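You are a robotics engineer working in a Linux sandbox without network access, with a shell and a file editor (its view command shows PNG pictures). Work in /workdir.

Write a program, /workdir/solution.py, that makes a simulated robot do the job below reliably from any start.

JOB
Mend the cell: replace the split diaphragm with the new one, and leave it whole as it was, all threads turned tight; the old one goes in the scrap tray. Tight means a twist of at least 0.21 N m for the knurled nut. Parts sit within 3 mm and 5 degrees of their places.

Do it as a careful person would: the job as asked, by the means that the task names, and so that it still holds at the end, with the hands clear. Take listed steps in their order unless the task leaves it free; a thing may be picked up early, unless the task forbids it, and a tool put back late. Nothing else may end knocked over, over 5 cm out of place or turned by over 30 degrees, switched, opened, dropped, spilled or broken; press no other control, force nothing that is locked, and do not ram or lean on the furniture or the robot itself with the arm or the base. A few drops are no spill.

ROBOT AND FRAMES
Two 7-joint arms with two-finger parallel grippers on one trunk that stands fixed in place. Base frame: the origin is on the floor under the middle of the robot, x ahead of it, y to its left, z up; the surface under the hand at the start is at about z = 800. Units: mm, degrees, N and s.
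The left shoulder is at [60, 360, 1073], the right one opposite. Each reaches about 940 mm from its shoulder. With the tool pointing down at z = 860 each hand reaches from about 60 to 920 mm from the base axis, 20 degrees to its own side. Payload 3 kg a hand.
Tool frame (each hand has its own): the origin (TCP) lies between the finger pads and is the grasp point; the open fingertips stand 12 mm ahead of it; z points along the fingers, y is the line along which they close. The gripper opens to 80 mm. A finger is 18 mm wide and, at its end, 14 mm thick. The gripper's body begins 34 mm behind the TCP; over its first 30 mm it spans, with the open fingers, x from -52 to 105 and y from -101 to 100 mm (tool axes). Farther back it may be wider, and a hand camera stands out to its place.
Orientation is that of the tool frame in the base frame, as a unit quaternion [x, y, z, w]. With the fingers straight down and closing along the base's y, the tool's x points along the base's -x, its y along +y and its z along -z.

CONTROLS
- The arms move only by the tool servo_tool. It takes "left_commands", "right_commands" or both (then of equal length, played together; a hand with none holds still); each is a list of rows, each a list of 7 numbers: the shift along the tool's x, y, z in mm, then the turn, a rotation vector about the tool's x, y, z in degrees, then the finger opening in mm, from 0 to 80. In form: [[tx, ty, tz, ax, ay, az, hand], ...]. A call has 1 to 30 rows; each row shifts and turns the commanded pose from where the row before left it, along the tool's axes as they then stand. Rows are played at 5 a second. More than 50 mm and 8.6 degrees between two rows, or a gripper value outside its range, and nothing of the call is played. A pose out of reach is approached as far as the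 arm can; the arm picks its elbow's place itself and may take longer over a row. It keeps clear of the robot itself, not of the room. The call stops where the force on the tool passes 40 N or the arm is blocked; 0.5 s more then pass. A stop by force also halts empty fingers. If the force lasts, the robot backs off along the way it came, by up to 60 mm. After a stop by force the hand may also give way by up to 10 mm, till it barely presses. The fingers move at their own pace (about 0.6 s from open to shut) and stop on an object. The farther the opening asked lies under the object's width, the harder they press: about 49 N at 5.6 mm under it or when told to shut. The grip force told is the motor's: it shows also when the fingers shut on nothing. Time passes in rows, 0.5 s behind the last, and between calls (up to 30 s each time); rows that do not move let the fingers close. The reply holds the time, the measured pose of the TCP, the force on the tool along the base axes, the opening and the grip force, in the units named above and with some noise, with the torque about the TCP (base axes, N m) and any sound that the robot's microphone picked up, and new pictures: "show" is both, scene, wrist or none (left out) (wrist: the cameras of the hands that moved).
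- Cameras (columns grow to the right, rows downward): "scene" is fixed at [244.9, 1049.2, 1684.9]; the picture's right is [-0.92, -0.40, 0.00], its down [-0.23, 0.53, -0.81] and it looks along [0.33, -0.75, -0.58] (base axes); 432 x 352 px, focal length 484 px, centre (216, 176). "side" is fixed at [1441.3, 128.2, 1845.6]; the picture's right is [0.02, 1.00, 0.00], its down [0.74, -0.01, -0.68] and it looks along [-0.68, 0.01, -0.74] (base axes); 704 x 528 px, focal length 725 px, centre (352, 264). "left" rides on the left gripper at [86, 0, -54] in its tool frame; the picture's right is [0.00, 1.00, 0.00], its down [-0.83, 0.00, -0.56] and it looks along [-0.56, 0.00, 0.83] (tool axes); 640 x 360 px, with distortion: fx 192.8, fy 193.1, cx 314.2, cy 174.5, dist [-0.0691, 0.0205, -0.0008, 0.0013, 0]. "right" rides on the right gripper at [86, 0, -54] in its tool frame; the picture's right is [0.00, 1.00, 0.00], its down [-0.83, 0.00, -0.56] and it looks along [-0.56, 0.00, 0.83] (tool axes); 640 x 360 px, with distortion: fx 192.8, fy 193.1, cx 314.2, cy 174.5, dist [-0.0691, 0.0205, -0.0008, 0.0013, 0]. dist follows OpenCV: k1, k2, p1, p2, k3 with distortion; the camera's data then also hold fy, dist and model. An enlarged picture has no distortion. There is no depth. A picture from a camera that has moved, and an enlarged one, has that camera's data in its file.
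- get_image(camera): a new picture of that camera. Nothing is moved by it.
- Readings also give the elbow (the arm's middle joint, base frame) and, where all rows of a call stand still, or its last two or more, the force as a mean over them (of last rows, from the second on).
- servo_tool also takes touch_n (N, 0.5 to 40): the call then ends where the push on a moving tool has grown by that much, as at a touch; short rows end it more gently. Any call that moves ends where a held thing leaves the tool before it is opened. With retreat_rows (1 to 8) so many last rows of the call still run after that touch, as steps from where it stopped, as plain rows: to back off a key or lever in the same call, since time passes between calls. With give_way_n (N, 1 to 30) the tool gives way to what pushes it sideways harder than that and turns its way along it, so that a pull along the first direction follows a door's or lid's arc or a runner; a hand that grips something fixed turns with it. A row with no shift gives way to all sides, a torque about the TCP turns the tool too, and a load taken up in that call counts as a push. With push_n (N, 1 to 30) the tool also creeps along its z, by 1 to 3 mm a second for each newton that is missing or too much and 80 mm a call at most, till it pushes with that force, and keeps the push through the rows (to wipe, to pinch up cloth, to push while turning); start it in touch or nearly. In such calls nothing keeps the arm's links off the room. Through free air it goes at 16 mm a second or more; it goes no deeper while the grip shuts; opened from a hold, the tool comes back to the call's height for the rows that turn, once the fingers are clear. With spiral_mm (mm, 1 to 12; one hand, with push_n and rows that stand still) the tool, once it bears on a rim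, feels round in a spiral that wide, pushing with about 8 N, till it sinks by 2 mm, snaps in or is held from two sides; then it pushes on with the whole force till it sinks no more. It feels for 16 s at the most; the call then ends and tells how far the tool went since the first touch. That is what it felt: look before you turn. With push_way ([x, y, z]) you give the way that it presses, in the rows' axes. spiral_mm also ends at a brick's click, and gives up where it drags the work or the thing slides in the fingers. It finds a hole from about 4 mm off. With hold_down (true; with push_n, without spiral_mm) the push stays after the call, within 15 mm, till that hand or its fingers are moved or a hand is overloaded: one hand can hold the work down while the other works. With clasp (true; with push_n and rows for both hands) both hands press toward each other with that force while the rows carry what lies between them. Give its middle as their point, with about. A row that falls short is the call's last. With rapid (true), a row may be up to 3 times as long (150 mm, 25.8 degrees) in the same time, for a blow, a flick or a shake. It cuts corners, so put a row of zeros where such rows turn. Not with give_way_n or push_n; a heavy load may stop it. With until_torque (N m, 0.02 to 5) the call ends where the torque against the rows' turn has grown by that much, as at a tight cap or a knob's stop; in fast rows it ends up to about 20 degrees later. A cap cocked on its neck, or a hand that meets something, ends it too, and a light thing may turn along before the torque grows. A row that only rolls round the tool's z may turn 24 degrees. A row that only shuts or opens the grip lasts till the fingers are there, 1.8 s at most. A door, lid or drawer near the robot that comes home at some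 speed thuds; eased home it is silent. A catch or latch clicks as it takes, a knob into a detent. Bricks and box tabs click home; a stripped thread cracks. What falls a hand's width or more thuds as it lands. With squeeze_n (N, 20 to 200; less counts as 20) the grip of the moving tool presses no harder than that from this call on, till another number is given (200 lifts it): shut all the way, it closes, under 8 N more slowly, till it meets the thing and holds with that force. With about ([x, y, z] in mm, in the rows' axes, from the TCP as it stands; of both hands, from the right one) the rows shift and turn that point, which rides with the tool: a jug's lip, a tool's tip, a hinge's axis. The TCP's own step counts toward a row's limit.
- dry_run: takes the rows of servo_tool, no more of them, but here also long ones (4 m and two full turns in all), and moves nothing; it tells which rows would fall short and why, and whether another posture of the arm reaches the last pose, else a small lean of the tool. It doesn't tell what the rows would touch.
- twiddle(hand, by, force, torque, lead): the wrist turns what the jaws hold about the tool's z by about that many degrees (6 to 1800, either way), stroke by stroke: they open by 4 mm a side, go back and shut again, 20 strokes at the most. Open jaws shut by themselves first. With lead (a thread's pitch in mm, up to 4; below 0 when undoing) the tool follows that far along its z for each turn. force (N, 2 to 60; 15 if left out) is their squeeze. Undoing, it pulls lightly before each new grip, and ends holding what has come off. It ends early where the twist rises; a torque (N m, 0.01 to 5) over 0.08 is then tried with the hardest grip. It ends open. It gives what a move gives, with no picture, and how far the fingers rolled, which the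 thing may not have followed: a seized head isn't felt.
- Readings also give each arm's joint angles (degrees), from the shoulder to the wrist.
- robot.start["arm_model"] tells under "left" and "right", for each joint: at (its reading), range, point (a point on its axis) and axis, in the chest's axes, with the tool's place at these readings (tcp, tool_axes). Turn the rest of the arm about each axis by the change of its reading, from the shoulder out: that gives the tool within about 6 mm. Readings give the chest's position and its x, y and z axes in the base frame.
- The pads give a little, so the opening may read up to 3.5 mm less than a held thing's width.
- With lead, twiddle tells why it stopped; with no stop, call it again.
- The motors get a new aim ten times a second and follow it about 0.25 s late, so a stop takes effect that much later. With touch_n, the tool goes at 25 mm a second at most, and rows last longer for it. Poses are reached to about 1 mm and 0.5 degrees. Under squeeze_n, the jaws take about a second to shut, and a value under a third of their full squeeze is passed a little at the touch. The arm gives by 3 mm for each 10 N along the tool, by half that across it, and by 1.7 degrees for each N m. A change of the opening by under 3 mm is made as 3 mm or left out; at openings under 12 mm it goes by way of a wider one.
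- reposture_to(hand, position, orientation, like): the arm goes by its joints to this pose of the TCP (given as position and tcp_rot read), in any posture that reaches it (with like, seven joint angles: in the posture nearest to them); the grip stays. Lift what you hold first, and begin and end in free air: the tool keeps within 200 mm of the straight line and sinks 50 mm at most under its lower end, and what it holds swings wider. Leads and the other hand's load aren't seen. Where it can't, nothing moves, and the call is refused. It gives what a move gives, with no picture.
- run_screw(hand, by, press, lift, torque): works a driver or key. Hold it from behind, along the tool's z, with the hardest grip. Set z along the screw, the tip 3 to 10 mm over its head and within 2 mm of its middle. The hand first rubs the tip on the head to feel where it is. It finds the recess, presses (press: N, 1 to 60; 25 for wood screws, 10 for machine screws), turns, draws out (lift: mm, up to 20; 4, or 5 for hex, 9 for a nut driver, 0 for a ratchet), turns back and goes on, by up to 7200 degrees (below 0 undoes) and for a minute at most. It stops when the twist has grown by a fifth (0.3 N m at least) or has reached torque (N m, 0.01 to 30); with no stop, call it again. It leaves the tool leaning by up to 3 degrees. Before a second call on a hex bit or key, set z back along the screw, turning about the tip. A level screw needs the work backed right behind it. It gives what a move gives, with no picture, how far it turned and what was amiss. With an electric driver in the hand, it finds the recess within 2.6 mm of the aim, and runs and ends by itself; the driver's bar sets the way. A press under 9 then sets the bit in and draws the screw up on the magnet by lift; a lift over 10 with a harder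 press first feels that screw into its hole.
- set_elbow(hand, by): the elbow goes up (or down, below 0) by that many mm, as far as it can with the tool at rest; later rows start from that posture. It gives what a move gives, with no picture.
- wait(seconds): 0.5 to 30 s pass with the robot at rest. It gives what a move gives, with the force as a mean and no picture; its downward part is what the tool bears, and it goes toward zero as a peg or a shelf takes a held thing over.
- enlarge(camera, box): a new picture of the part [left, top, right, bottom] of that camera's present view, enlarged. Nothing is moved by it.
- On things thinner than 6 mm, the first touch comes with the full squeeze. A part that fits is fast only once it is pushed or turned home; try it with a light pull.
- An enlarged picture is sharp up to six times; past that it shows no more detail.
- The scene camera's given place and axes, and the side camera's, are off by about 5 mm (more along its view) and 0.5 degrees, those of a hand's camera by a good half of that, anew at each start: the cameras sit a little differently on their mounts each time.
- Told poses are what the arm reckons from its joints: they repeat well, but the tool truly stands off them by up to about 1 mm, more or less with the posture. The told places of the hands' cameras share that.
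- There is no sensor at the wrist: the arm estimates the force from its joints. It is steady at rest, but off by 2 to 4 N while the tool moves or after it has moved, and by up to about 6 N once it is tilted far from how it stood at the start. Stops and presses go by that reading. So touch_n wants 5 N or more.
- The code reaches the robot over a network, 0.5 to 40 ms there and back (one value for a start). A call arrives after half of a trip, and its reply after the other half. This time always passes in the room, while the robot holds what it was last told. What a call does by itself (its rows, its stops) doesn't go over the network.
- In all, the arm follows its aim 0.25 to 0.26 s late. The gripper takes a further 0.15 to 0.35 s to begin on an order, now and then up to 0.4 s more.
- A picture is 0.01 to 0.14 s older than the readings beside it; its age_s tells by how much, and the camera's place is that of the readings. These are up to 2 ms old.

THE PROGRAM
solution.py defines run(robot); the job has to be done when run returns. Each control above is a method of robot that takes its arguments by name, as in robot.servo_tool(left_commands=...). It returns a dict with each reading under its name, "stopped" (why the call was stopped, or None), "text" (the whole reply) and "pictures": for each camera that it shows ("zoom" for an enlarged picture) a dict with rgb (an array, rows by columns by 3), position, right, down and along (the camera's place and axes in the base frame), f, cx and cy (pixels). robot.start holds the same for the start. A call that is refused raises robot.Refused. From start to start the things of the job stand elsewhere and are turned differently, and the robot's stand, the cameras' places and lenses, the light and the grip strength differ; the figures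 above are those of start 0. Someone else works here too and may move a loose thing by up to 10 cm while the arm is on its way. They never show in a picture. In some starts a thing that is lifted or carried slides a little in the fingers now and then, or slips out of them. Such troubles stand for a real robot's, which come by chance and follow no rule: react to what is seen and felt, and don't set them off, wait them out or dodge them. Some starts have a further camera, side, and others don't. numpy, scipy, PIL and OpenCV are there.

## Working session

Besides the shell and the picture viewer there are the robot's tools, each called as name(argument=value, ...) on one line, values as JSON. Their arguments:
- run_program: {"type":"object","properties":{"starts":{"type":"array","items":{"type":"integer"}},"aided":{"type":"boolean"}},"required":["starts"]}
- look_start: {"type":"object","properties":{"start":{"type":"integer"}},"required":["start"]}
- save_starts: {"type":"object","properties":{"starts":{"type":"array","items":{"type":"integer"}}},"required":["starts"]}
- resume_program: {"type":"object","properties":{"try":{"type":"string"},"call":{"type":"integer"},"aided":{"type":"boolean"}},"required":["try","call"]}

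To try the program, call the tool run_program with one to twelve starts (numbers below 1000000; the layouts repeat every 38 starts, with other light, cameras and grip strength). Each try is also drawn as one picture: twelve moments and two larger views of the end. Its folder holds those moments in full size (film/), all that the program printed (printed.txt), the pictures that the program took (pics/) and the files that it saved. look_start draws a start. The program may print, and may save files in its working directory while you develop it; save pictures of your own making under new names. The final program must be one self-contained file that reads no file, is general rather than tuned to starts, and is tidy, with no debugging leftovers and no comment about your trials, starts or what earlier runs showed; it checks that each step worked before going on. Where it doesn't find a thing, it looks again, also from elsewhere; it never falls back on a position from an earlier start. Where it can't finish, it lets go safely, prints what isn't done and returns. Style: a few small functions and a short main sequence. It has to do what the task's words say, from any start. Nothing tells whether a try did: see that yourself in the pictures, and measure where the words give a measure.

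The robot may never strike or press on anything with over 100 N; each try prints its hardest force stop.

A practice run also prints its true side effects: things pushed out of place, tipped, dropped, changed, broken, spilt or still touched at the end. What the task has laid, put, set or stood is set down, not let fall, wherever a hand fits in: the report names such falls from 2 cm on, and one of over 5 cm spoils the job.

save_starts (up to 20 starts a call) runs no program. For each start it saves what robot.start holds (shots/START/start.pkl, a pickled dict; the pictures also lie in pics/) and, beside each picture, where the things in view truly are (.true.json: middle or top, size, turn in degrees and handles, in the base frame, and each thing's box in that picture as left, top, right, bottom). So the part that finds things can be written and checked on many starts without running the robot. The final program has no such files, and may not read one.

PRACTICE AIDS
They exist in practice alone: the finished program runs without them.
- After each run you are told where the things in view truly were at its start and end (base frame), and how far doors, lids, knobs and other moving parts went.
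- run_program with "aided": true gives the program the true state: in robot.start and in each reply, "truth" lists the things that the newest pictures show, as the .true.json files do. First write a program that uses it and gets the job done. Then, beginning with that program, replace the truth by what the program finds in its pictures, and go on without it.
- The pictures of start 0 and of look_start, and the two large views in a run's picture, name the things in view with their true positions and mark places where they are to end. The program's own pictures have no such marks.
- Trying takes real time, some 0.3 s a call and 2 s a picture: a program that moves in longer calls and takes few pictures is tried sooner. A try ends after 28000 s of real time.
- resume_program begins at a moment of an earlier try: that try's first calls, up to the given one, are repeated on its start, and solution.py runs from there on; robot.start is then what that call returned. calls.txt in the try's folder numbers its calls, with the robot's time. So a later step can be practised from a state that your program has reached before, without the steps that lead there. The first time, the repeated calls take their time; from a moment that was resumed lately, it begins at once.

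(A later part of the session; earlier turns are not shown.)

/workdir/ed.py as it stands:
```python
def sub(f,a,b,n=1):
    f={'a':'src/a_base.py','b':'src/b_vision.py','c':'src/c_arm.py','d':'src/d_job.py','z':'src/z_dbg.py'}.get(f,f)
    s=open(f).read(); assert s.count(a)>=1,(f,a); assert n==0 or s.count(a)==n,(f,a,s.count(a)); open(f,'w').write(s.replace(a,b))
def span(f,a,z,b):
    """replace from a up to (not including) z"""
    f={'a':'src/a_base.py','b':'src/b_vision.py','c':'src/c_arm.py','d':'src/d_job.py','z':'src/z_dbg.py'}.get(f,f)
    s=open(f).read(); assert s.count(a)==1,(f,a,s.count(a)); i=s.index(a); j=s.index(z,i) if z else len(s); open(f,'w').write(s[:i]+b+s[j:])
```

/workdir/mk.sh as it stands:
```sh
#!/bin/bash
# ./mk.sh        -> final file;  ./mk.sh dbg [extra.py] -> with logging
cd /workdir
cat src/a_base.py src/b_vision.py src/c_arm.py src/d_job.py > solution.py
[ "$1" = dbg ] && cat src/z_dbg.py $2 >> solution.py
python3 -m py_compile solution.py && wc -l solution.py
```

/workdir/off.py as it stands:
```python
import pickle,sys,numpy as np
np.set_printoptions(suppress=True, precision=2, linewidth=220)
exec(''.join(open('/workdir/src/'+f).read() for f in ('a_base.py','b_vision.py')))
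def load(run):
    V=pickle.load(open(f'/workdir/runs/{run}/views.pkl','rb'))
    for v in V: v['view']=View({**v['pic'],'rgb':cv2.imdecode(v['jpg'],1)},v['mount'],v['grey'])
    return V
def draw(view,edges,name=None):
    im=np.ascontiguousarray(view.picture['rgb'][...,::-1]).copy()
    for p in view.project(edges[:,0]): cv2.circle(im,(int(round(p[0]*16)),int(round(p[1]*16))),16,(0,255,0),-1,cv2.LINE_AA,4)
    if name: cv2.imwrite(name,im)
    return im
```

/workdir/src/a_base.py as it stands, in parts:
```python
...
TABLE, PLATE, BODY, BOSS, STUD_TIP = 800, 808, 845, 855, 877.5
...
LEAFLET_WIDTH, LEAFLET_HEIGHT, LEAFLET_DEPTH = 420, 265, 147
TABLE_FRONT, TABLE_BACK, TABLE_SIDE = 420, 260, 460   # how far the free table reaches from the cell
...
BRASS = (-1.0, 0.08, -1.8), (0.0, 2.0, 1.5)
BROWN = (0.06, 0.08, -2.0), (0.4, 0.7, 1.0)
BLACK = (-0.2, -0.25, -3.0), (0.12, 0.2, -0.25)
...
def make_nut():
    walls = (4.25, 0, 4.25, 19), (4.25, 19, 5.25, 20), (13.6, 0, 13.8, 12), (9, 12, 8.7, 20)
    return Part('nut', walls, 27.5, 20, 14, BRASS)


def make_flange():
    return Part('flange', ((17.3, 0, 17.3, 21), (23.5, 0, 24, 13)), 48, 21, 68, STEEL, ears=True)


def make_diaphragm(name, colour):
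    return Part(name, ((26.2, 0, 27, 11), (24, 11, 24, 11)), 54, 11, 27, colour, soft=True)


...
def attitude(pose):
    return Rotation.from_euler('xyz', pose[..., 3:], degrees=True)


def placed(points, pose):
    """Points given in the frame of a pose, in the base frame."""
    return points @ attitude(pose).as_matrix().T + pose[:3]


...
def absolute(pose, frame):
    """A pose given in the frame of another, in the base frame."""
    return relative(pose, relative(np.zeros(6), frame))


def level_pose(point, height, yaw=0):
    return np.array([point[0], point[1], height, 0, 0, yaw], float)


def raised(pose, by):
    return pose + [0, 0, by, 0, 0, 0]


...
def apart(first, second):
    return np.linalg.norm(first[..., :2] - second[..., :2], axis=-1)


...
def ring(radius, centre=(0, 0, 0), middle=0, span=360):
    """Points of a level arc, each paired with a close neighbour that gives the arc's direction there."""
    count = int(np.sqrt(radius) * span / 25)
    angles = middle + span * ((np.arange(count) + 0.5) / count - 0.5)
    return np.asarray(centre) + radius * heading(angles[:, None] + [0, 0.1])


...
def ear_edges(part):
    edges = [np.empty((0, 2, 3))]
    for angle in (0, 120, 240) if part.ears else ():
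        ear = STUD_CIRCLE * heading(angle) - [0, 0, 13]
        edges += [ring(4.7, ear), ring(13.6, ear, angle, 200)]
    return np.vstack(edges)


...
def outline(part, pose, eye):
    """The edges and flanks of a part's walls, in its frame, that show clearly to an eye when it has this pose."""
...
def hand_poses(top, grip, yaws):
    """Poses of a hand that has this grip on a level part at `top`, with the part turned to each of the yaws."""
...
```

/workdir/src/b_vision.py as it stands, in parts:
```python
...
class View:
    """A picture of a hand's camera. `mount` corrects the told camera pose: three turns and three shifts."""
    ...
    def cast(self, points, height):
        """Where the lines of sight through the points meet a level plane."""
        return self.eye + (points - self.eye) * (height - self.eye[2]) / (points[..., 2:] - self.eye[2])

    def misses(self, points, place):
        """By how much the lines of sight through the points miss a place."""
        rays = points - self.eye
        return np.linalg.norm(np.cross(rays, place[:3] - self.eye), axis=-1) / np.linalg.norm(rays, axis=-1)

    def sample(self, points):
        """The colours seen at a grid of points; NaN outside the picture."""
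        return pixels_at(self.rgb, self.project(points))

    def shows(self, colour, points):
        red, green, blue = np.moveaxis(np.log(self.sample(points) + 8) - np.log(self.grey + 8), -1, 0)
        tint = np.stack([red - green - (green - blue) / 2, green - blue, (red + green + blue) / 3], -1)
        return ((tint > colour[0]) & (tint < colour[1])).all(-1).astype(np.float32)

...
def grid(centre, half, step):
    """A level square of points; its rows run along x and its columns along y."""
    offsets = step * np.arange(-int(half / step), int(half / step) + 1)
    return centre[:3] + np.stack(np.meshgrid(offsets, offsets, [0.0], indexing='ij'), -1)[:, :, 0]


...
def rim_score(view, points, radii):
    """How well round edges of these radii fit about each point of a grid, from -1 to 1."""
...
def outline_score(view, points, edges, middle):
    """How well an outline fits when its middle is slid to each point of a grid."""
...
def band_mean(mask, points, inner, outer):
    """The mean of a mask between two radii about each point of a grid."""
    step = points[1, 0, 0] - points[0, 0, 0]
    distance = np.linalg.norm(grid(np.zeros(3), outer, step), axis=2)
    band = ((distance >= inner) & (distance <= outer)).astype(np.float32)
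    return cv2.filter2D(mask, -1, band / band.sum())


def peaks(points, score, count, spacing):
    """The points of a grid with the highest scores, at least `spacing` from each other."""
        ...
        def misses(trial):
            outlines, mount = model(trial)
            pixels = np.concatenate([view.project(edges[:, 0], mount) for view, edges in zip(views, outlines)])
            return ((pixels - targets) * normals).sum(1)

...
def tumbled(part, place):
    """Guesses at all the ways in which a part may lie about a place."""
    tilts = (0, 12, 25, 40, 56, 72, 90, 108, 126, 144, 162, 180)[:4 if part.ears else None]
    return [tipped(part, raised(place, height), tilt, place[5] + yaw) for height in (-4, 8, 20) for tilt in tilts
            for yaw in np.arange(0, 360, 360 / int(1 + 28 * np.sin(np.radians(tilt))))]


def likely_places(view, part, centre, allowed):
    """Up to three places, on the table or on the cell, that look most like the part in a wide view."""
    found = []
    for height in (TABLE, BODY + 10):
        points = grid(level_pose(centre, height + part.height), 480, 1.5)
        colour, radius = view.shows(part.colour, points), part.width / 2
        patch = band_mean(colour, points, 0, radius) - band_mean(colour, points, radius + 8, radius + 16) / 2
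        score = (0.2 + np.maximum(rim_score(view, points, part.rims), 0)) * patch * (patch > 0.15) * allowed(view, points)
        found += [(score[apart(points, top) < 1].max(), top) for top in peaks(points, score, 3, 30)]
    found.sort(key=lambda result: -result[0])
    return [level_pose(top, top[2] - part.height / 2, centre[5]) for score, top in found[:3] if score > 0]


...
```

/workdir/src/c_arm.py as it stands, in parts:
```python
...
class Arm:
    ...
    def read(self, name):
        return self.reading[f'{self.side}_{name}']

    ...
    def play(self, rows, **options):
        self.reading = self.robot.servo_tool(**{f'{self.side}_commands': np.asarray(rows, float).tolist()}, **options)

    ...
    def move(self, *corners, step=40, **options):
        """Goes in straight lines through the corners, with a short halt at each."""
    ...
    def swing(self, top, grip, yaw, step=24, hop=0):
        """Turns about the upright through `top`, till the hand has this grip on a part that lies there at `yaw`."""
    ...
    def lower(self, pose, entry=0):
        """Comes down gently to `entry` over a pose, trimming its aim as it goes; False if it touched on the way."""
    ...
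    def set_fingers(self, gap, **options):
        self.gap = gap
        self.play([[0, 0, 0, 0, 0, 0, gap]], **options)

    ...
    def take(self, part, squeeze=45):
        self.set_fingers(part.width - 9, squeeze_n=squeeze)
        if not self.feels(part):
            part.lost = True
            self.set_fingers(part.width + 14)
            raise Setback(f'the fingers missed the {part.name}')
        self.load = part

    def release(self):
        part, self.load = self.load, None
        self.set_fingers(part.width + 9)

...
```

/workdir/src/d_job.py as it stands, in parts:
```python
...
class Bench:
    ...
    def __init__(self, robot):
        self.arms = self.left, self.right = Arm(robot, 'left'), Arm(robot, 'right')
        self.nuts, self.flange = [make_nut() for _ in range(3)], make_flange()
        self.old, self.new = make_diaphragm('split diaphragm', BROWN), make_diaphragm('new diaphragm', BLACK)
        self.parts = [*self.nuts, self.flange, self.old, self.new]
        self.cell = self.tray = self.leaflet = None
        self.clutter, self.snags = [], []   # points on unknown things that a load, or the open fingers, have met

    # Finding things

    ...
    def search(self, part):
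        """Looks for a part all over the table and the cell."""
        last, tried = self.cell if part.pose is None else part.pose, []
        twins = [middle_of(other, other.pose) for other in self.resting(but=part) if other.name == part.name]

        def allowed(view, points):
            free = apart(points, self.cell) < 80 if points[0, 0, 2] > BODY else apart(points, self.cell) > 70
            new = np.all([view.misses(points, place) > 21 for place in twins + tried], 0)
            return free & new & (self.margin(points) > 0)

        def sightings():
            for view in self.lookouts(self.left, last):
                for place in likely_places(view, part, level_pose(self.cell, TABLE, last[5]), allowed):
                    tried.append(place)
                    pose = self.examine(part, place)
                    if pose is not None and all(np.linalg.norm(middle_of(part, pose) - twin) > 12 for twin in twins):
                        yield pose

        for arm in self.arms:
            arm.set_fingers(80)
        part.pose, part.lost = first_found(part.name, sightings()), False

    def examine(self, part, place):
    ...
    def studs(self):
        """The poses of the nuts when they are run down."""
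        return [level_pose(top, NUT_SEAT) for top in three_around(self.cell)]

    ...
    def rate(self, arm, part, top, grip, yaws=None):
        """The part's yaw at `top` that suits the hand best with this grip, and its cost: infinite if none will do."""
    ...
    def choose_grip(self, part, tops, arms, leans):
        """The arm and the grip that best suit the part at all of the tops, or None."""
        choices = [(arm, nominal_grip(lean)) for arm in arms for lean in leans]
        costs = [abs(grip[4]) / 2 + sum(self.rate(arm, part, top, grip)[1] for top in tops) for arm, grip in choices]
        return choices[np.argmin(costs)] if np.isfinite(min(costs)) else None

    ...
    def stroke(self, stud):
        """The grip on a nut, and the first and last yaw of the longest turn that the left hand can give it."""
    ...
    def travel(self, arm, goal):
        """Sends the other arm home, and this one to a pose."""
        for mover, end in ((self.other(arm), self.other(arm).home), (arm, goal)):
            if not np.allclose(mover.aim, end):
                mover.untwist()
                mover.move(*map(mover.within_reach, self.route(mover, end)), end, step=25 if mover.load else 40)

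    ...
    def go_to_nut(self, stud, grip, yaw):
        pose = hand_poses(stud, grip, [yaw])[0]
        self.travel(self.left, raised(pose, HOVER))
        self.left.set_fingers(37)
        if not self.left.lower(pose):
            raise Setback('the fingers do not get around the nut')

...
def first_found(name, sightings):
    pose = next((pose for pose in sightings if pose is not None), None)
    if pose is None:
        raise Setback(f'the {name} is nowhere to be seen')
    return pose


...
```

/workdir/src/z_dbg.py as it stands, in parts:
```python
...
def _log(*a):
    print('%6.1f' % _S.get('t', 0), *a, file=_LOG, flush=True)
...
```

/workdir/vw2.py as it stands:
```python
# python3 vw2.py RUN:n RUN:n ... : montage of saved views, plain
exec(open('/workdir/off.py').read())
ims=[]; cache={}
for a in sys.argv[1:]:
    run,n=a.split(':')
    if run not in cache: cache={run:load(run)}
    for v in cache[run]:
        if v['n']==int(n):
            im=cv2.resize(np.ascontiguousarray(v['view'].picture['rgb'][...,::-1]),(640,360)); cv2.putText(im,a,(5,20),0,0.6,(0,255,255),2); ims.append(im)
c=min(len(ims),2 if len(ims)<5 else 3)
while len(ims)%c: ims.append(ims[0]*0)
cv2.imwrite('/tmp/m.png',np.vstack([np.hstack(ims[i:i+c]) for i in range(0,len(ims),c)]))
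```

```bash
cd /workdir && cat > mkwide.py <<'E'
exec(open('/workdir/off.py').read())
import glob,re,os
S=[]
for d in sorted(glob.glob('/workdir/runs/0*')):
    run=os.path.basename(d)
    if run<'019' or not os.path.exists(d+'/views.pkl'): continue
    st=sorted(glob.glob(d+'/state_*.pkl'),key=lambda f:int(re.findall(r'\d+',f)[-1]))
    if run.startswith('028'): st=['/workdir/runs/027_start400/state_167.pkl']
    if not st: continue
    b=pickle.load(open(st[-1],'rb'))['bench']
    if b['leaflet'] is None: continue
    L={int(n):name for n,name in re.findall(r'LIKELY #(\d+) ([a-z ]+) \[',open(d+'/log.txt').read())}
    k=0
    for v in pickle.load(open(d+'/views.pkl','rb')):
        if v['n'] in L and v['truth'] and v['near'] is None:
            k+=1
            if run.startswith('028') and k>6: break
            S.append(dict(run=run,name=L[v['n']],v=v,cell=b['cell'],leaflet=b['leaflet']))
pickle.dump(S,open('/tmp/wide.pkl','wb'))
import collections; print(collections.Counter(s['name'] for s in S))
for s in S:
    if s['name']=='flange': print(s['run'],s['v']['n'],[(np.round(np.array(t['centre'])-np.r_[s['cell'][:2],0]),t['tilt']) for t in s['v']['truth'] if 'flange' in t['name']], s['v']['hand'][:2]-s['cell'][:2])
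E
python3 mkwide.py; python3 vw2.py 028_start400:{172,186,200,215}
```

```text
Counter({'nut': 201, 'new diaphragm': 73, 'flange': 44, 'split diaphragm': 9})
022_start12 244 [(array([ 17., 113., 824.]), 10)] [-80.78 108.28]
022_start12 265 [(array([-343., -195.,  810.]), 0)] [-432.08 -186.22]
022_start12 290 [(array([-115.,  -47.,  826.]), 29)] [-152.28  -47.62]
022_start12 314 [(array([-324., -176.,  810.]), 0)] [-429.48 -186.02]
022_start7 290 [(array([-162.,   57.,  810.]), 0)] [-252.68   35.88]
023_start1 185 [(array([ 10.,  17., 877.]), 16)] [-110.51   45.36]
023_start1 201 [(array([ 10.,  17., 877.]), 16)] [-221.51  -80.24]
023_start1 232 [(array([-224.,  -65.,  810.]), 0)] [-317.91  -53.54]
023_start1 256 [(array([-196.,  -13.,  810.]), 0)] [-282.91   11.06]
023_start1 324 [(array([-195.,  -12.,  810.]), 0)] [-286.61    0.76]
023_start20 185 [(array([ 12.,   0., 869.]), 0)] [-100.58   -0.49]
023_start20 199 [(array([ 12.,   0., 869.]), 0)] [-219.38  -79.99]
023_start20 215 [(array([ 12.,   0., 869.]), 0)] [  21.22 -118.19]
023_start3 251 [(array([-58., 247., 810.]), 0)] [-170.85  247.94]
023_start3 270 [(array([ -6., 114., 824.]), 10)] [-125.05   91.74]
023_start3 292 [(array([-226.,  -49.,  810.]), 0)] [-317.15  -38.86]
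023_start30 180 [(array([-77.,  60., 837.]), 31)] [-154.86  104.63]
023_start30 194 [(array([-77.,  60., 837.]), 31)] [-220.26  -79.67]
023_start30 209 [(array([-77.,  60., 837.]), 31)] [ -11.06 -101.37]
023_start30 226 [(array([-77.,  60., 837.]), 31)] [ 19.64 160.63]
023_start30 248 [(array([-266.,  -92.,  810.]), 0)] [-351.86  -92.57]
023_start30 268 [(array([-255.,  -61.,  810.]), 0)] [-336.86  -45.07]
023_start30 283 [(array([-255.,  -61.,  810.]), 0)] [-219.96  -80.07]
023_start30 298 [(array([-255.,  -61.,  810.]), 0)] [ -11.86 -102.27]
023_start30 316 [(array([-255.,  -61.,  810.]), 0)] [ 19.24 159.33]
023_start30 333 [(array([-255.,  -61.,  810.]), 0)] [-146.36 -273.77]
023_start30 351 [(array([-255.,  -61.,  810.]), 0)] [-219.46  239.23]
023_start30 372 [(array([-255.,  -61.,  810.]), 0)] [50.34 22.63]
023_start30 394 [(array([-255.,  -61.,  810.]), 0)] [-336.16  -45.67]
023_start30 411 [(array([-255.,  -61.,  810.]), 0)] [-219.76  -78.77]
023_start30 426 [(array([-255.,  -61.,  810.]), 0)] [ -11.26 -101.57]
023_start30 440 [(array([-255.,  -61.,  810.]), 0)] [ 19.94 159.93]
023_start30 457 [(array([-255.,  -61.,  810.]), 0)] [-143.86 -273.27]
023_start30 476 [(array([-255.,  -61.,  810.]), 0)] [-218.76  238.93]
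023_start30 496 [(array([-255.,  -61.,  810.]), 0)] [48.54 21.63]
023_start30 516 [(array([-255.,  -61.,  810.]), 0)] [-337.66  -44.67]
023_start37 226 [(array([-67., 129., 824.]), 15)] [-200.44  160.12]
023_start37 247 [(array([-274.,   -2.,  810.]), 0)] [-361.14    4.22]
028_start400 172 [(array([ 49.,  98., 828.]), 34)] [-143.66  112.  ]
028_start400 186 [(array([ 49.,  98., 828.]), 34)] [-219.16  -79.8 ]
028_start400 200 [(array([ 49.,  98., 828.]), 34)] [  20.04 -120.  ]
028_start400 215 [(array([ 49.,  98., 828.]), 34)] [ 19.74 160.3 ]
028_start400 229 [(array([ 49.,  98., 828.]), 34)] [-141.46 -278.3 ]
028_start400 245 [(array([ 49.,  98., 828.]), 34)] [-219.26  239.3 ]
```

View /tmp/m.png

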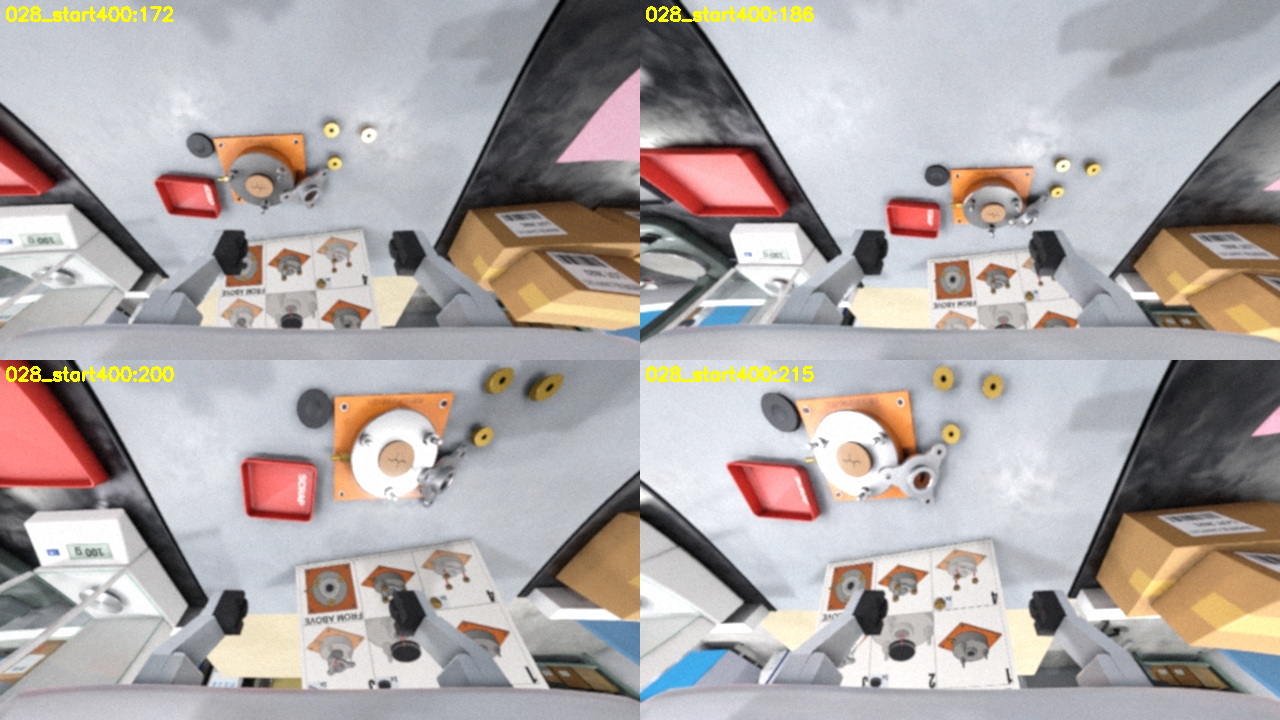

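```bash
cd /workdir && cat > wide.py <<'E'
# python3 wide.py NAME [alt.py] : rank of the true place among the likely places
exec(open('/workdir/off.py').read())
import time,multiprocessing as mp,collections
cv2.setNumThreads(1)
if len(sys.argv)>2: exec(open(sys.argv[2]).read())
def mk(name): return {'nut':make_nut(),'flange':make_flange()}.get(name) or make_diaphragm(name,BLACK if 'new' in name else BROWN)
S=[s for s in pickle.load(open('/tmp/wide.pkl','rb'))]
NAME=sys.argv[1]
def truths(s): return [t for t in s['v']['truth'] if NAME in t['name'] and 'centre' in t and t['centre'][2]<900]
S=[s for s in S if truths(s)]
S=[s for s in S if s['name']==NAME]+[s for s in S if s['name']!=NAME][::8]
def one(i):
    s=S[i]; part=mk(NAME); v=s['v']; cell,leaflet=s['cell'],s['leaflet']; t0=time.time()
    view=View({**v['pic'],'rgb':cv2.imdecode(v['jpg'],1)},v['mount'],v['grey'])
    T=truths(s); T.sort(key=lambda t:(-min(t['tilt'],10),np.hypot(*(t['centre'][:2]-v['hand'][:2]-(100,0))))); t=T[0]; twins=[np.array(x['centre']) for x in T[1:]]
    def margin(points):
        x, y = np.moveaxis((points - cell[:3]) @ attitude(cell).as_matrix()[:, :2], -1, 0)
        back, aside = np.moveaxis((points - leaflet[:3]) @ attitude(leaflet).as_matrix()[:, :2], -1, 0)
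        return np.min([x + TABLE_FRONT, TABLE_BACK - x, TABLE_SIDE - np.abs(y), np.maximum(-back, np.abs(aside) - LEAFLET_WIDTH / 2)], 0)
    def allowed(view, points):
        free = apart(points, cell) < 80 if points[0, 0, 2] > BODY else apart(points, cell) > 70
        return free & np.all([view.misses(points, place) > 21 for place in twins], 0) & (margin(points) > 0)
    P=likely_places(view,part,level_pose(cell,TABLE,0),allowed)
    d=[apart(p,np.array(t['centre'])) for p in P]
    rank=next((k for k,x in enumerate(d) if x<(32 if part.ears else 22)),9)
    return i,rank,np.round(np.array(t['centre'])-np.r_[cell[:2],0]),t['tilt'],np.round(d),time.time()-t0
C=collections.Counter();TT=[]
for i,rank,c,tilt,d,t in mp.Pool(2).imap(one,range(len(S))):
    s=S[i]; C[(tilt>5,rank)]+=1; TT.append(t)
    if rank==9: print(s['run'],s['v']['n'],c,tilt,'hand',np.round(s['v']['hand'][:2]-s['cell'][:2]),d)
print(sorted(C.items()),'%.1fs'%np.mean(TT))
E
export OMP_NUM_THREADS=1; python3 wide.py flange; python3 wide.py nut | tail -30; python3 wide.py "new diaphragm";  python3 wide.py "split diaphragm"
```

```text
023_start1 185 [ 10.  17. 877.] 16 hand [-111.   45.] [150. 272.  73.]
023_start20 185 [ 12.   0. 869.] 0 hand [-101.   -0.] [145.  54. 111.]
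023_start20 199 [ 12.   0. 869.] 0 hand [-219.  -80.] [151.  83. 119.]
023_start30 180 [-77.  60. 837.] 31 hand [-155.  105.] [89. 55. 52.]
023_start30 194 [-77.  60. 837.] 31 hand [-220.  -80.] [101.  67. 105.]
023_start30 209 [-77.  60. 837.] 31 hand [ -11. -101.] [ 92.  82. 125.]
023_start30 298 [-255.  -61.  810.] 0 hand [ -12. -102.] [140. 210. 239.]
023_start30 316 [-255.  -61.  810.] 0 hand [ 19. 159.] [153. 234. 279.]
023_start30 372 [-255.  -61.  810.] 0 hand [50. 23.] [240. 220. 425.]
023_start30 426 [-255.  -61.  810.] 0 hand [ -11. -102.] [138. 245. 209.]
023_start30 440 [-255.  -61.  810.] 0 hand [ 20. 160.] [235. 153. 279.]
023_start30 496 [-255.  -61.  810.] 0 hand [49. 22.] [241. 219. 426.]
028_start400 172 [ 49.  98. 828.] 34 hand [-144.  112.] [247. 136.  97.]
028_start400 186 [ 49.  98. 828.] 34 hand [-219.  -80.] [248. 153. 100.]
028_start400 200 [ 49.  98. 828.] 34 hand [  20. -120.] [252. 162. 161.]
028_start400 215 [ 49.  98. 828.] 34 hand [ 20. 160.] [236. 111.  74.]
028_start400 229 [ 49.  98. 828.] 34 hand [-141. -278.] [181. 262. 180.]
028_start400 245 [ 49.  98. 828.] 34 hand [-219.  239.] [246. 137. 102.]
019_start13 23 [ 14.   0. 869.] 0 hand [-101.   -0.] [227.  79.  72.]
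019_start5 160 [ 13.  -1. 869.] 0 hand [-379.  -47.] [ 90. 170. 577.]
020_start103 31 [ 13.   0. 869.] 0 hand [-99.   0.] [134.  78. 421.]
020_start89 31 [ 13.  -1. 869.] 0 hand [-98.   0.] [226.  78.  74.]
022_start0 243 [ 13.  -1. 869.] 0 hand [-319.  335.] [127.  50. 443.]
022_start12 32 [ 13.   0. 869.] 0 hand [-101.   -0.] [154.  76.  87.]
022_start23 132 [ 13.   1. 869.] 0 hand [-368. -306.] [133.  85.  70.]
022_start25 183 [ 13.  -1. 869.] 0 hand [-55. 251.] [ 87. 113.  79.]
022_start25 417 [ 13.  -1. 869.] 0 hand [-297.   11.] [ 87. 324. 506.]
022_start25 534 [ 13.  -1. 869.] 0 hand [-56. 252.] [ 79.  86. 111.]
022_start25 653 [ 13.  -1. 869.] 0 hand [-297.  330.] [317. 152. 101.]
022_start30 81 [ 13.  -2. 869.] 0 hand [-166. -115.] [143.  82.  81.]
022_start7 147 [ 13.   1. 869.] 0 hand [-181.  -42.] [154.  87.  79.]
022_start8 180 [ 14.  -0. 869.] 0 hand [-292. -132.] [50. 96. 94.]
022_start8 322 [ 14.  -0. 869.] 0 hand [ 16. 285.] [101.  72. 153.]
022_start8 458 [ 14.  -0. 869.] 0 hand [-143. -153.] [65. 97. 87.]
022_start8 591 [ 14.  -0. 869.] 0 hand [-227.  366.] [ 97.  55. 120.]
022_start8 866 [ 14.  -0. 869.] 0 hand [-106.  125.] [43. 79. 79.]
023_start1 80 [ 13.  -1. 869.] 0 hand [-120.   82.] [135.  77. 242.]
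023_start17 185 [ 14.   1. 869.] 0 hand [-263.  129.] [130.  73. 506.]
023_start27 124 [ 13.   1. 869.] 0 hand [-251.  111.] [141.  81.  67.]
023_start29 31 [ 14.  -1. 869.] 0 hand [-100.    0.] [ 79. 155. 418.]
023_start29 249 [ 14.  -1. 869.] 0 hand [-220.  240.] [156.  73.  90.]
023_start29 375 [ 14.  -1. 869.] 0 hand [43. 14.] [ 50. 148. 415.]
023_start29 504 [ 14.  -1. 869.] 0 hand [-241.  100.] [156.  66.  81.]
023_start30 32 [ 13.  -2. 869.] 0 hand [-102.    0.] [129.  79.  76.]
023_start37 32 [ 13.  -1. 869.] 0 hand [-101.    0.] [157.  75.  75.]
025_start9 103 [ 13.  -1. 869.] 0 hand [-351.  -46.] [ 92.  88. 221.]
[((False, 0), 15), ((False, 1), 11), ((False, 2), 2), ((False, 9), 36), ((True, 0), 4), ((True, 1), 1), ((True, 2), 1), ((True, 9), 10)] 0.5s
022_start8 141 [-302.  158.  812.] 59 hand [-134.   77.] [396. 352. 320.]
023_start20 215 [-232.  120.  813.] 90 hand [  21. -118.] [305. 303. 211.]
[((False, 0), 154), ((True, 0), 61), ((True, 9), 2)] 0.5s
023_start20 317 [ -1.  -1. 852.] 0 hand [-353. -234.] [ 63. 230.  29.]
023_start29 732 [ -0.  -1. 852.] 0 hand [-370.    7.] [378.  65.  64.]
[((False, 0), 86), ((False, 1), 1), ((False, 2), 1), ((False, 9), 2), ((True, 0), 15)] 0.4s
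023_start37 277 [ -72. -103.  827.] 90 hand [-147. -185.] [125. 174.  46.]
023_start37 294 [ -72. -103.  827.] 90 hand [-220.  -80.] [174.  44. 125.]
023_start37 323 [ -72. -103.  827.] 90 hand [-175.  -98.] [173.  44. 128.]
023_start37 340 [ -72. -103.  827.] 90 hand [-219.  -80.] [174.  44. 124.]
019_start13 23 [  1.   0. 852.] 0 hand [-101.   -0.] [91. 88. 88.]
019_start5 160 [  0.  -0. 852.] 0 hand [-379.  -47.] [ 93. 105. 102.]
020_start103 31 [ -0.  -1. 852.] 0 hand [-99.   0.] [91. 91. 88.]
020_start89 31 [ -0.  -1. 852.] 0 hand [-98.   0.] [91. 90. 88.]
022_start0 123 [  0.   0. 852.] 0 hand [-81. 256.] [93. 96. 71.]
022_start0 243 [  0.   0. 852.] 0 hand [-319.  335.] [ 94.  75. 103.]
022_start12 32 [  0.  -1. 852.] 0 hand [-101.   -0.] [93. 90. 90.]
022_start13 102 [  1.   0. 852.] 0 hand [-113.   53.] [94. 91. 89.]
022_start25 505 [ -1.   0. 852.] 0 hand [-296.   11.] [ 92. 100.  94.]
022_start25 682 [ -1.   0. 852.] 0 hand [-296.   11.] [ 93. 100.  94.]
022_start7 31 [ -1.   0. 852.] 0 hand [-100.   -0.] [91. 89. 87.]
022_start8 76 [ -0.  -0. 852.] 0 hand [-115.   91.] [92. 93. 87.]
022_start8 238 [ -0.  -0. 852.] 0 hand [14.  5.] [91. 93. 80.]
022_start8 370 [ -0.  -0. 852.] 0 hand [105. 126.] [ 91. 102.  58.]
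022_start8 510 [ -0.  -0. 852.] 0 hand [-106.  126.] [91. 79. 94.]
022_start8 646 [ -0.  -0. 852.] 0 hand [-225.   46.] [94. 81. 87.]
022_start8 782 [ -0.  -0. 852.] 0 hand [14.  5.] [92. 93. 80.]
022_start8 916 [ -0.  -0. 852.] 0 hand [ 14. 286.] [80. 96. 96.]
023_start17 31 [ -0.   0. 852.] 0 hand [-101.   -0.] [91. 93. 87.]
023_start20 215 [ -1.  -1. 852.] 0 hand [  21. -118.] [90. 89. 66.]
023_start29 216 [  1.  -1. 852.] 0 hand [ 20. 160.] [90. 93. 85.]
023_start29 341 [  1.  -1. 852.] 0 hand [-141. -280.] [91. 91. 93.]
027_start400 32 [  0.  -0. 852.] 0 hand [-101.   -0.] [92. 87. 88.]
[((False, 0), 14), ((False, 1), 2), ((False, 2), 3), ((False, 9), 23), ((True, 0), 1), ((True, 9), 4)] 0.5s
```

```bash
cd /workdir && cat > /tmp/alt1.py <<'E'
def likely_places(view, part, centre, allowed):
    found = []
    for height in (TABLE, BODY + 10):
        points = grid(level_pose(centre, height + part.height), 480, 1.5)
        below = level_pose(view.eye + [80,0,0], height + part.height / 2)
        field = edge_field(view, points)
        global _ef
        _ef = field
        shape = np.max([outline_score(view, points, placed(outline(part, g, view.eye), g), np.r_[view.cast(g[:3], points[0,0,2])]) for g in tumbled(part, below)[:len(tumbled(part, below))//3]], 0)
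        score = shape * allowed(view, points)
        found += [(score[apart(points, top) < 1].max(), top) for top in peaks(points, score, 3, 30)]
    found.sort(key=lambda result: -result[0])
    return [level_pose(top, top[2] - part.height / 2, centre[5]) for score, top in found[:3] if score > 0]
_edge_field=edge_field; _c={}
def edge_field(view,points):
    if _c.get('p') is not points: _c.update(p=points,f=_edge_field(view,points))
    return _c['f']
E
export OMP_NUM_THREADS=1; python3 wide.py flange /tmp/alt1.py
```

```text
023_start30 209 [-77.  60. 837.] 31 hand [ -11. -101.] [ 86.  96. 100.]
023_start30 298 [-255.  -61.  810.] 0 hand [ -12. -102.] [256. 250. 306.]
023_start30 316 [-255.  -61.  810.] 0 hand [ 19. 159.] [316. 261. 271.]
023_start30 333 [-255.  -61.  810.] 0 hand [-146. -274.] [180. 253. 304.]
023_start30 372 [-255.  -61.  810.] 0 hand [50. 23.] [313. 260. 356.]
023_start30 426 [-255.  -61.  810.] 0 hand [ -11. -102.] [258. 250. 306.]
023_start30 440 [-255.  -61.  810.] 0 hand [ 20. 160.] [317. 261. 268.]
023_start30 457 [-255.  -61.  810.] 0 hand [-144. -273.] [180. 253. 305.]
023_start30 496 [-255.  -61.  810.] 0 hand [49. 22.] [313. 260. 355.]
028_start400 172 [ 49.  98. 828.] 34 hand [-144.  112.] [110. 246.  99.]
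028_start400 186 [ 49.  98. 828.] 34 hand [-219.  -80.] [252. 179.  55.]
028_start400 200 [ 49.  98. 828.] 34 hand [  20. -120.] [171. 152. 124.]
028_start400 229 [ 49.  98. 828.] 34 hand [-141. -278.] [264. 155.  93.]
028_start400 245 [ 49.  98. 828.] 34 hand [-219.  239.] [165. 106. 186.]
022_start23 132 [ 13.   1. 869.] 0 hand [-368. -306.] [413. 138. 138.]
022_start8 591 [ 14.  -0. 869.] 0 hand [-227.  366.] [ 89. 148.  61.]
023_start17 185 [ 14.   1. 869.] 0 hand [-263.  129.] [ 64. 180. 219.]
023_start29 249 [ 14.  -1. 869.] 0 hand [-220.  240.] [ 68. 189. 153.]
027_start400 334 [ 14.   1. 869.] 0 hand [-201.  139.] [ 58. 157. 185.]
[((False, 0), 30), ((False, 1), 19), ((False, 2), 2), ((False, 9), 13), ((True, 0), 7), ((True, 1), 2), ((True, 2), 1), ((True, 9), 6)] 2.1s
```

```bash
cd /workdir && cat > /tmp/tint.py <<'E'
exec(open('/workdir/off.py').read())
S=pickle.load(open('/tmp/wide.pkl','rb')); seen={}
def tint(view,points):
    red, green, blue = np.moveaxis(np.log(view.sample(points) + 8) - np.log(view.grey + 8), -1, 0)
    return np.nanmedian(np.stack([red - green - (green - blue) / 2, green - blue, (red + green + blue) / 3], -1).reshape(-1,3),0)
for s in S:
    v=s['v']; T=[t for t in v['truth'] if 'split' in t['name'] and 'centre' in t]
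    if not T or (s['run'] in seen and s['name']!='split diaphragm'): continue
    seen[s['run']]=1
    view=View({**v['pic'],'rgb':cv2.imdecode(v['jpg'],1)},v['mount'],v['grey'])
    c=np.array(T[0]['centre'])
    print(s['run'],v['n'],T[0]['tilt'],'cup',tint(view,ring(7,c+[0,0,5*(T[0]['tilt']<45)])),'plate',tint(view,placed(ring(80,(0,0,808-886),180,120),s['cell'])))
E
python3 /tmp/tint.py; python3 vw2.py 023_start37:{277,294,323,340}
```

```text
019_start13 23 0 cup [ 0.11  0.18 -0.88] plate [ 0.21  0.58 -0.39]
019_start23 23 0 cup [ 0.09  0.09 -0.77] plate [ 0.2   0.63 -0.31]
019_start5 23 0 cup [ 0.08  0.16 -0.66] plate [ 0.19  0.56 -0.26]
020_start103 31 0 cup [ 0.07  0.1  -0.58] plate [ 0.18  0.6  -0.25]
020_start46 31 0 cup [ 0.06  0.04 -0.46] plate [ 0.25  0.58 -0.4 ]
020_start65 31 0 cup [ 0.05  0.04 -0.32] plate [ 0.19  0.66 -0.37]
020_start67 31 0 cup [ 0.09  0.1  -0.81] plate [ 0.2   0.68 -0.47]
020_start70 32 0 cup [ 0.11  0.08 -0.77] plate [ 0.22  0.65 -0.29]
020_start74 31 0 cup [ 0.1   0.1  -0.82] plate [ 0.21  0.63 -0.36]
020_start85 32 0 cup [ 0.06  0.07 -0.45] plate [ 0.21  0.52 -0.28]
020_start86 31 0 cup [ 0.07  0.05 -0.5 ] plate [ 0.23  0.54 -0.45]
020_start89 31 0 cup [ 0.05  0.06 -0.31] plate [ 0.17  0.56 -0.27]
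020_start95 31 0 cup [ 0.06  0.05 -0.45] plate [ 0.2   0.64 -0.34]
020_start96 31 0 cup [ 0.12  0.24 -0.81] plate [ 0.2   0.66 -0.26]
022_start0 31 0 cup [ 0.08  0.05 -0.46] plate [ 0.21  0.61 -0.23]
022_start12 32 0 cup [ 0.06  0.07 -0.67] plate [ 0.18  0.59 -0.33]
022_start13 31 0 cup [ 0.12  0.2  -0.87] plate [ 0.21  0.6  -0.39]
022_start23 31 0 cup [ 0.06  0.08 -0.58] plate [ 0.2   0.63 -0.22]
022_start25 31 0 cup [ 0.07  0.06 -0.39] plate [ 0.2   0.56 -0.32]
022_start30 32 0 cup [ 0.08  0.05 -0.3 ] plate [ 0.21  0.63 -0.25]
022_start7 31 0 cup [ 0.08  0.06 -0.45] plate [ 0.23  0.58 -0.32]
022_start8 31 0 cup [ 0.06  0.08 -0.52] plate [ 0.19  0.59 -0.44]
023_start1 32 0 cup [ 0.03  0.05 -0.28] plate [ 0.19  0.51 -0.29]
023_start10 31 0 cup [ 0.09  0.08 -0.57] plate [ 0.23  0.64 -0.31]
023_start14 31 0 cup [ 0.08  0.15 -0.78] plate [ 0.21  0.62 -0.35]
023_start17 31 0 cup [ 0.08  0.09 -0.53] plate [ 0.18  0.57 -0.3 ]
023_start17 221 0 cup [ 0.11  0.27 -0.16] plate [ 0.22  0.33 -0.22]
023_start20 31 0 cup [ 0.07  0.05 -0.3 ] plate [ 0.22  0.63 -0.25]
023_start27 31 0 cup [ 0.11  0.1  -0.77] plate [ 0.21  0.64 -0.31]
023_start27 206 0 cup [ 0.11  0.26 -0.22] plate [ 0.21  0.64 -0.38]
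023_start29 31 0 cup [ 0.09  0.13 -0.76] plate [ 0.2   0.6  -0.38]
023_start3 31 0 cup [ 0.08  0.13 -0.46] plate [ 0.19  0.5  -0.26]
023_start30 32 0 cup [ 0.08  0.06 -0.41] plate [ 0.2   0.63 -0.28]
023_start30 544 0 cup [ 0.11  0.27 -0.08] plate [ 0.21  0.63 -0.33]
023_start30 569 0 cup [ 0.11  0.29 -0.23] plate [ 0.15  0.45 -0.31]
023_start34 31 0 cup [ 0.11  0.12 -0.83] plate [ 0.2   0.66 -0.37]
023_start37 32 0 cup [ 0.06  0.05 -0.36] plate [ 0.21  0.59 -0.4 ]
023_start37 277 90 cup [ 0.1   0.2  -0.24] plate [ 0.25  0.39 -0.25]
023_start37 294 90 cup [ 0.12  0.27 -1.38] plate [ 0.23  0.56 -0.52]
023_start37 323 90 cup [ 0.11  0.28 -0.58] plate [ 0.22  0.39 -0.25]
023_start37 340 90 cup [ 0.16  0.28 -1.33] plate [ 0.23  0.55 -0.45]
023_start37 371 180 cup [ 0.11  0.28 -0.24] plate [ 0.21  0.65 -0.44]
023_start9 32 0 cup [ 0.11  0.1  -0.69] plate [ 0.21  0.64 -0.32]
025_start1 33 0 cup [ 0.03  0.04 -0.44] plate [ 0.19  0.53 -0.41]
025_start9 32 0 cup [ 0.11  0.08 -0.66] plate [ 0.22  0.66 -0.31]
027_start380 33 0 cup [ 0.1   0.12 -0.71] plate [ 0.21  0.57 -0.28]
027_start382 33 0 cup [ 0.09  0.1  -0.6 ] plate [ 0.21  0.58 -0.3 ]
027_start387 32 0 cup [ 0.1   0.08 -0.6 ] plate [ 0.14  0.47 -0.32]
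027_start388 32 0 cup [ 0.07  0.05 -0.37] plate [ 0.19  0.67 -0.33]
027_start389 32 0 cup [ 0.11  0.11 -0.84] plate [ 0.24  0.55 -0.38]
027_start399 33 0 cup [ 0.06  0.06 -0.47] plate [ 0.22  0.54 -0.29]
027_start400 32 0 cup [ 0.05  0.05 -0.3 ] plate [ 0.2   0.54 -0.28]
027_start413 33 0 cup [ 0.11  0.13 -0.87] plate [ 0.21  0.57 -0.38]
027_start417 33 0 cup [ 0.08  0.05 -0.3 ] plate [ 0.22  0.65 -0.15]
028_start400 172 0 cup [ 0.1   0.25 -0.07] plate [ 0.19  0.48 -0.17]
```

View /tmp/m.png

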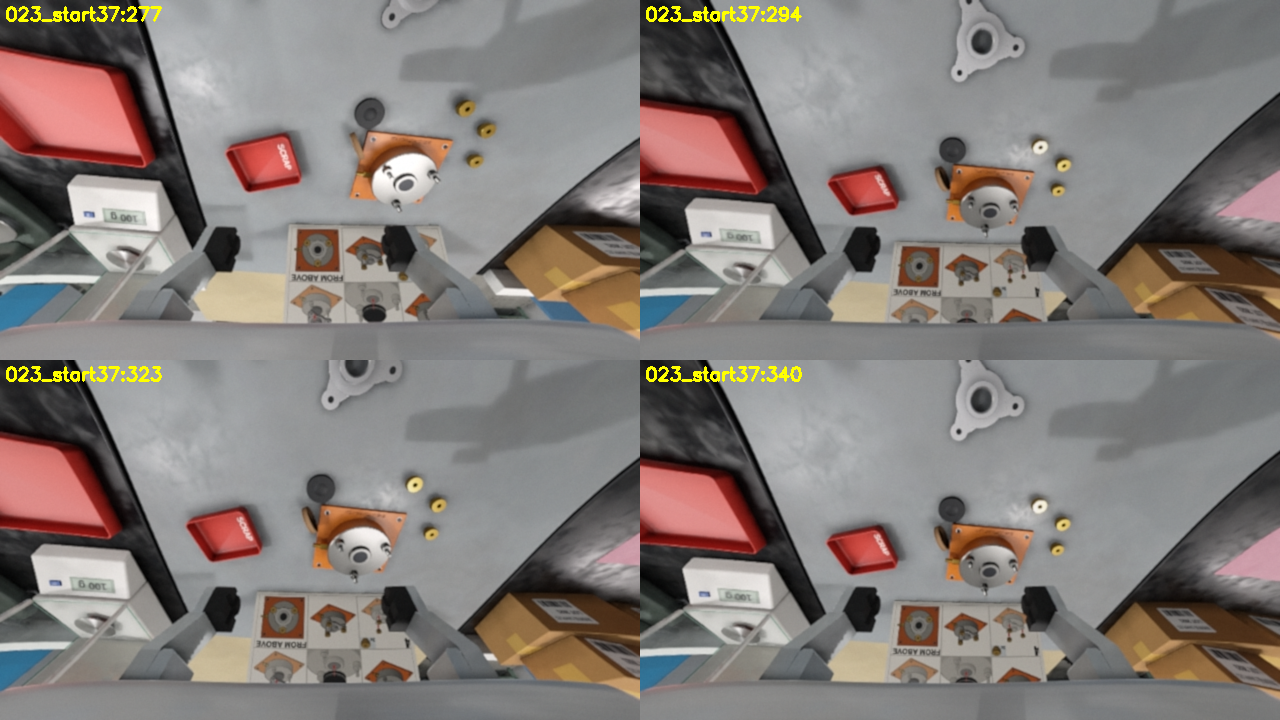

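```bash
cd /workdir && cat > /tmp/alt2.py <<'E'
import os
BROWN = (0.06, 0.08, -2.0), (0.22, 0.38, 1.0)
MODE=os.environ.get('M','')
def likely_places(view, part, centre, allowed):
    found = []
    for height in (TABLE, BODY + 10) if 'h' not in MODE else (TABLE, TABLE+22, BODY+10):
        points = grid(level_pose(centre, height + part.height), 480, 1.5)
        below = level_pose(view.eye + [80,0,0], height + part.height / 2)
        G=tumbled(part, below); G=G[:len(G)//3]
        def sc(g,edges): return outline_score(view, points, placed(edges, g), view.cast(g[:3], points[0,0,2]))
        if 'e' in MODE:
            S=[]
            for g in G:
                hub=outline(part, g, view.eye)
                S+= [np.max([sc(absolute(level_pose((0,0),0,t),g), ear_edges(part)) for t in range(0,120,10)],0)*np.sqrt(len(ear_edges(part)))+sc(g,hub)*np.sqrt(len(hub))]
            shape=np.max(S,0)
        elif 'r' in MODE: shape=0.2 + np.maximum(rim_score(view, points, part.rims), 0)
        else: shape = np.max([sc(g,outline(part, g, view.eye)) for g in G], 0)
        colour, radius = view.shows(part.colour, points), part.width / 2
        patch = band_mean(colour, points, [0,*part.rims][-2], radius) - band_mean(colour, points, radius + 8, radius + 16) / 2 * (not part.ears)
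        score = shape * patch * (patch > 0.15) * allowed(view, points)
        found += [(score[apart(points, top) < 1].max(), top) for top in peaks(points, score, 3, 30)]
    found.sort(key=lambda result: -result[0])
    return [level_pose(top, top[2] - part.height / 2, centre[5]) for score, top in found[:3] if score > 0]
_edge_field=edge_field; _c={}
def edge_field(view,points):
    if _c.get('p') is not points: _c.update(p=points,f=_edge_field(view,points))
    return _c['f']
E
export OMP_NUM_THREADS=1; for m in r x e; do echo == $m; M=$m python3 wide.py flange /tmp/alt2.py | grep -v "255.  -61"; done;  M=r python3 wide.py "split diaphragm" /tmp/alt2.py | grep -v 852
```

```text
== r
028_start400 172 [ 49.  98. 828.] 34 hand [-144.  112.] [250. 160.  99.]
028_start400 200 [ 49.  98. 828.] 34 hand [  20. -120.] [254. 152. 174.]
028_start400 229 [ 49.  98. 828.] 34 hand [-141. -278.] [262. 198. 181.]
028_start400 245 [ 49.  98. 828.] 34 hand [-219.  239.] [246. 162. 184.]
022_start23 132 [ 13.   1. 869.] 0 hand [-368. -306.] [139. 411.  85.]
022_start8 591 [ 14.  -0. 869.] 0 hand [-227.  366.] [85. 97. 55.]
[((False, 0), 42), ((False, 1), 14), ((False, 9), 8), ((True, 0), 7), ((True, 1), 2), ((True, 2), 3), ((True, 9), 4)] 0.4s
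== x
028_start400 172 [ 49.  98. 828.] 34 hand [-144.  112.] [246. 158.  97.]
028_start400 186 [ 49.  98. 828.] 34 hand [-219.  -80.] [252. 158. 179.]
028_start400 200 [ 49.  98. 828.] 34 hand [  20. -120.] [250. 152. 172.]
028_start400 229 [ 49.  98. 828.] 34 hand [-141. -278.] [264. 157. 199.]
028_start400 245 [ 49.  98. 828.] 34 hand [-219.  239.] [161. 244. 185.]
022_start23 132 [ 13.   1. 869.] 0 hand [-368. -306.] [138. 412.  72.]
[((False, 0), 37), ((False, 1), 17), ((False, 2), 3), ((False, 9), 7), ((True, 0), 8), ((True, 1), 2), ((True, 2), 1), ((True, 9), 5)] 2.2s
== e
Still running in the background as job /tmp/bash_jobs.1000/16d08f40b05d (pid 5906).
```

```bash
kill -- -$(cat /tmp/bash_jobs.1000/16d08f40b05d/pid); cd /workdir && cat > /tmp/e.py <<'E'
from ed import *
sub('a',"BROWN = (0.06, 0.08, -2.0), (0.4, 0.7, 1.0)","BROWN = (0.05, 0.08, -2.0), (0.22, 0.4, 1.0)")
sub('b',"""        patch = band_mean(colour, points, 0, radius) - band_mean(colour, points, radius + 8, radius + 16) / 2
""","""        around = 0 if part.ears else band_mean(colour, points, radius + 8, radius + 16)
        patch = band_mean(colour, points, [0, *part.rims][-2], radius) - around / 2
""")
sub('b',"def likely_places(view, part, centre, allowed):","def likely_places(view, part, centre, chance):")
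sub('b',"""        score = (0.2 + np.maximum(rim_score(view, points, part.rims), 0)) * patch * (patch > 0.15) * allowed(view, points)
""","""        shape = 0.2 + np.maximum(rim_score(view, points, part.rims), 0)
        score = shape * patch * (patch > 0.15) * chance(view, points)
""")
sub('d',"""        last, tried = self.cell if part.pose is None else part.pose, []
""","""        last = self.cell if part.pose is None else part.pose
""")
sub('d',"def allowed(view, points):","def chance(view, points):")
sub('d',"twins + tried]","twins + self.searched]")
sub('d',"return free & new & (self.margin(points) > 0)","return (free & new & (self.margin(points) > 0)) / (1 + (apart(points, last) / 300) ** 2)")
sub('d',"last[5]), allowed):","last[5]), chance):")
sub('d',"tried.append(place)","self.searched.append(place)")
sub('d',"""        part.pose, part.lost = first_found(part.name, sightings()), False
""","""        del self.searched[:3]
        part.pose, part.lost, self.searched = first_found(part.name, sightings()), False, []
""")
sub('d','''"""Looks for a part all over the table and the cell."""''','''"""Looks for a part all over the table and the cell; after a vain search, mostly in other places."""''')
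sub('d',"""have met
""","""have met
        self.searched = []                  # places where a lost part was looked for in vain
""")
E
PYTHONPATH=. python3 /tmp/e.py; export OMP_NUM_THREADS=1; python3 wide.py "split diaphragm" | grep -v 852;  python3 wide.py nut | tail -4
cat > exp_grip.py <<'E'

_plan0 = _plan
def _plan(bench):
    steps = _plan0(bench)
    yield next(steps); yield next(steps)
    def cup():
        arm, grip = bench.choose_grip(bench.new, [bench.new.pose], bench.arms, (0,))
        yaw, _ = bench.rate(arm, bench.new, bench.new.pose, grip)
        pose = hand_poses(bench.new.pose, grip, [yaw])[0]
        bench.travel(arm, raised(pose, 60)); arm.set_fingers(68); arm.lower(pose)
        for squeeze in (45, 200):
            for gap in (45, 45, 45, 47, 47, 47, 47, 47, 49, 49):
                _log('ASK', gap, squeeze)
                arm.set_fingers(gap, squeeze_n=squeeze); arm.play([[0, 0, 0, 0, 0, 0, gap]] * 4); arm.set_fingers(68)
        arm.move(raised(pose, 60))
    def over():
        stud, nut = bench.studs()[1], bench.nuts[1]
        arm, (grip, first, last) = bench.left, bench.stroke(stud)
        begin = first + 190
        bench.go_to_nut(stud, grip, begin)
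        arm.take(nut, 200)
        for yaw in begin - np.arange(3, 60, 3): arm.swing(stud, grip, yaw)
        arm.release()
    yield 'cup', cup
    yield 'over', over
E
./mk.sh dbg exp_grip.py
```

```text
[((False, 0), 22), ((False, 1), 13), ((False, 2), 5), ((False, 9), 2), ((True, 0), 1), ((True, 1), 4)] 0.4s
022_start8 141 [-302.  158.  812.] 59 hand [-134.   77.] [396. 361. 320.]
023_start20 215 [-232.  120.  813.] 90 hand [  21. -118.] [305. 304. 211.]
[((False, 0), 154), ((True, 0), 61), ((True, 9), 2)] 0.5s
1403 solution.py
```

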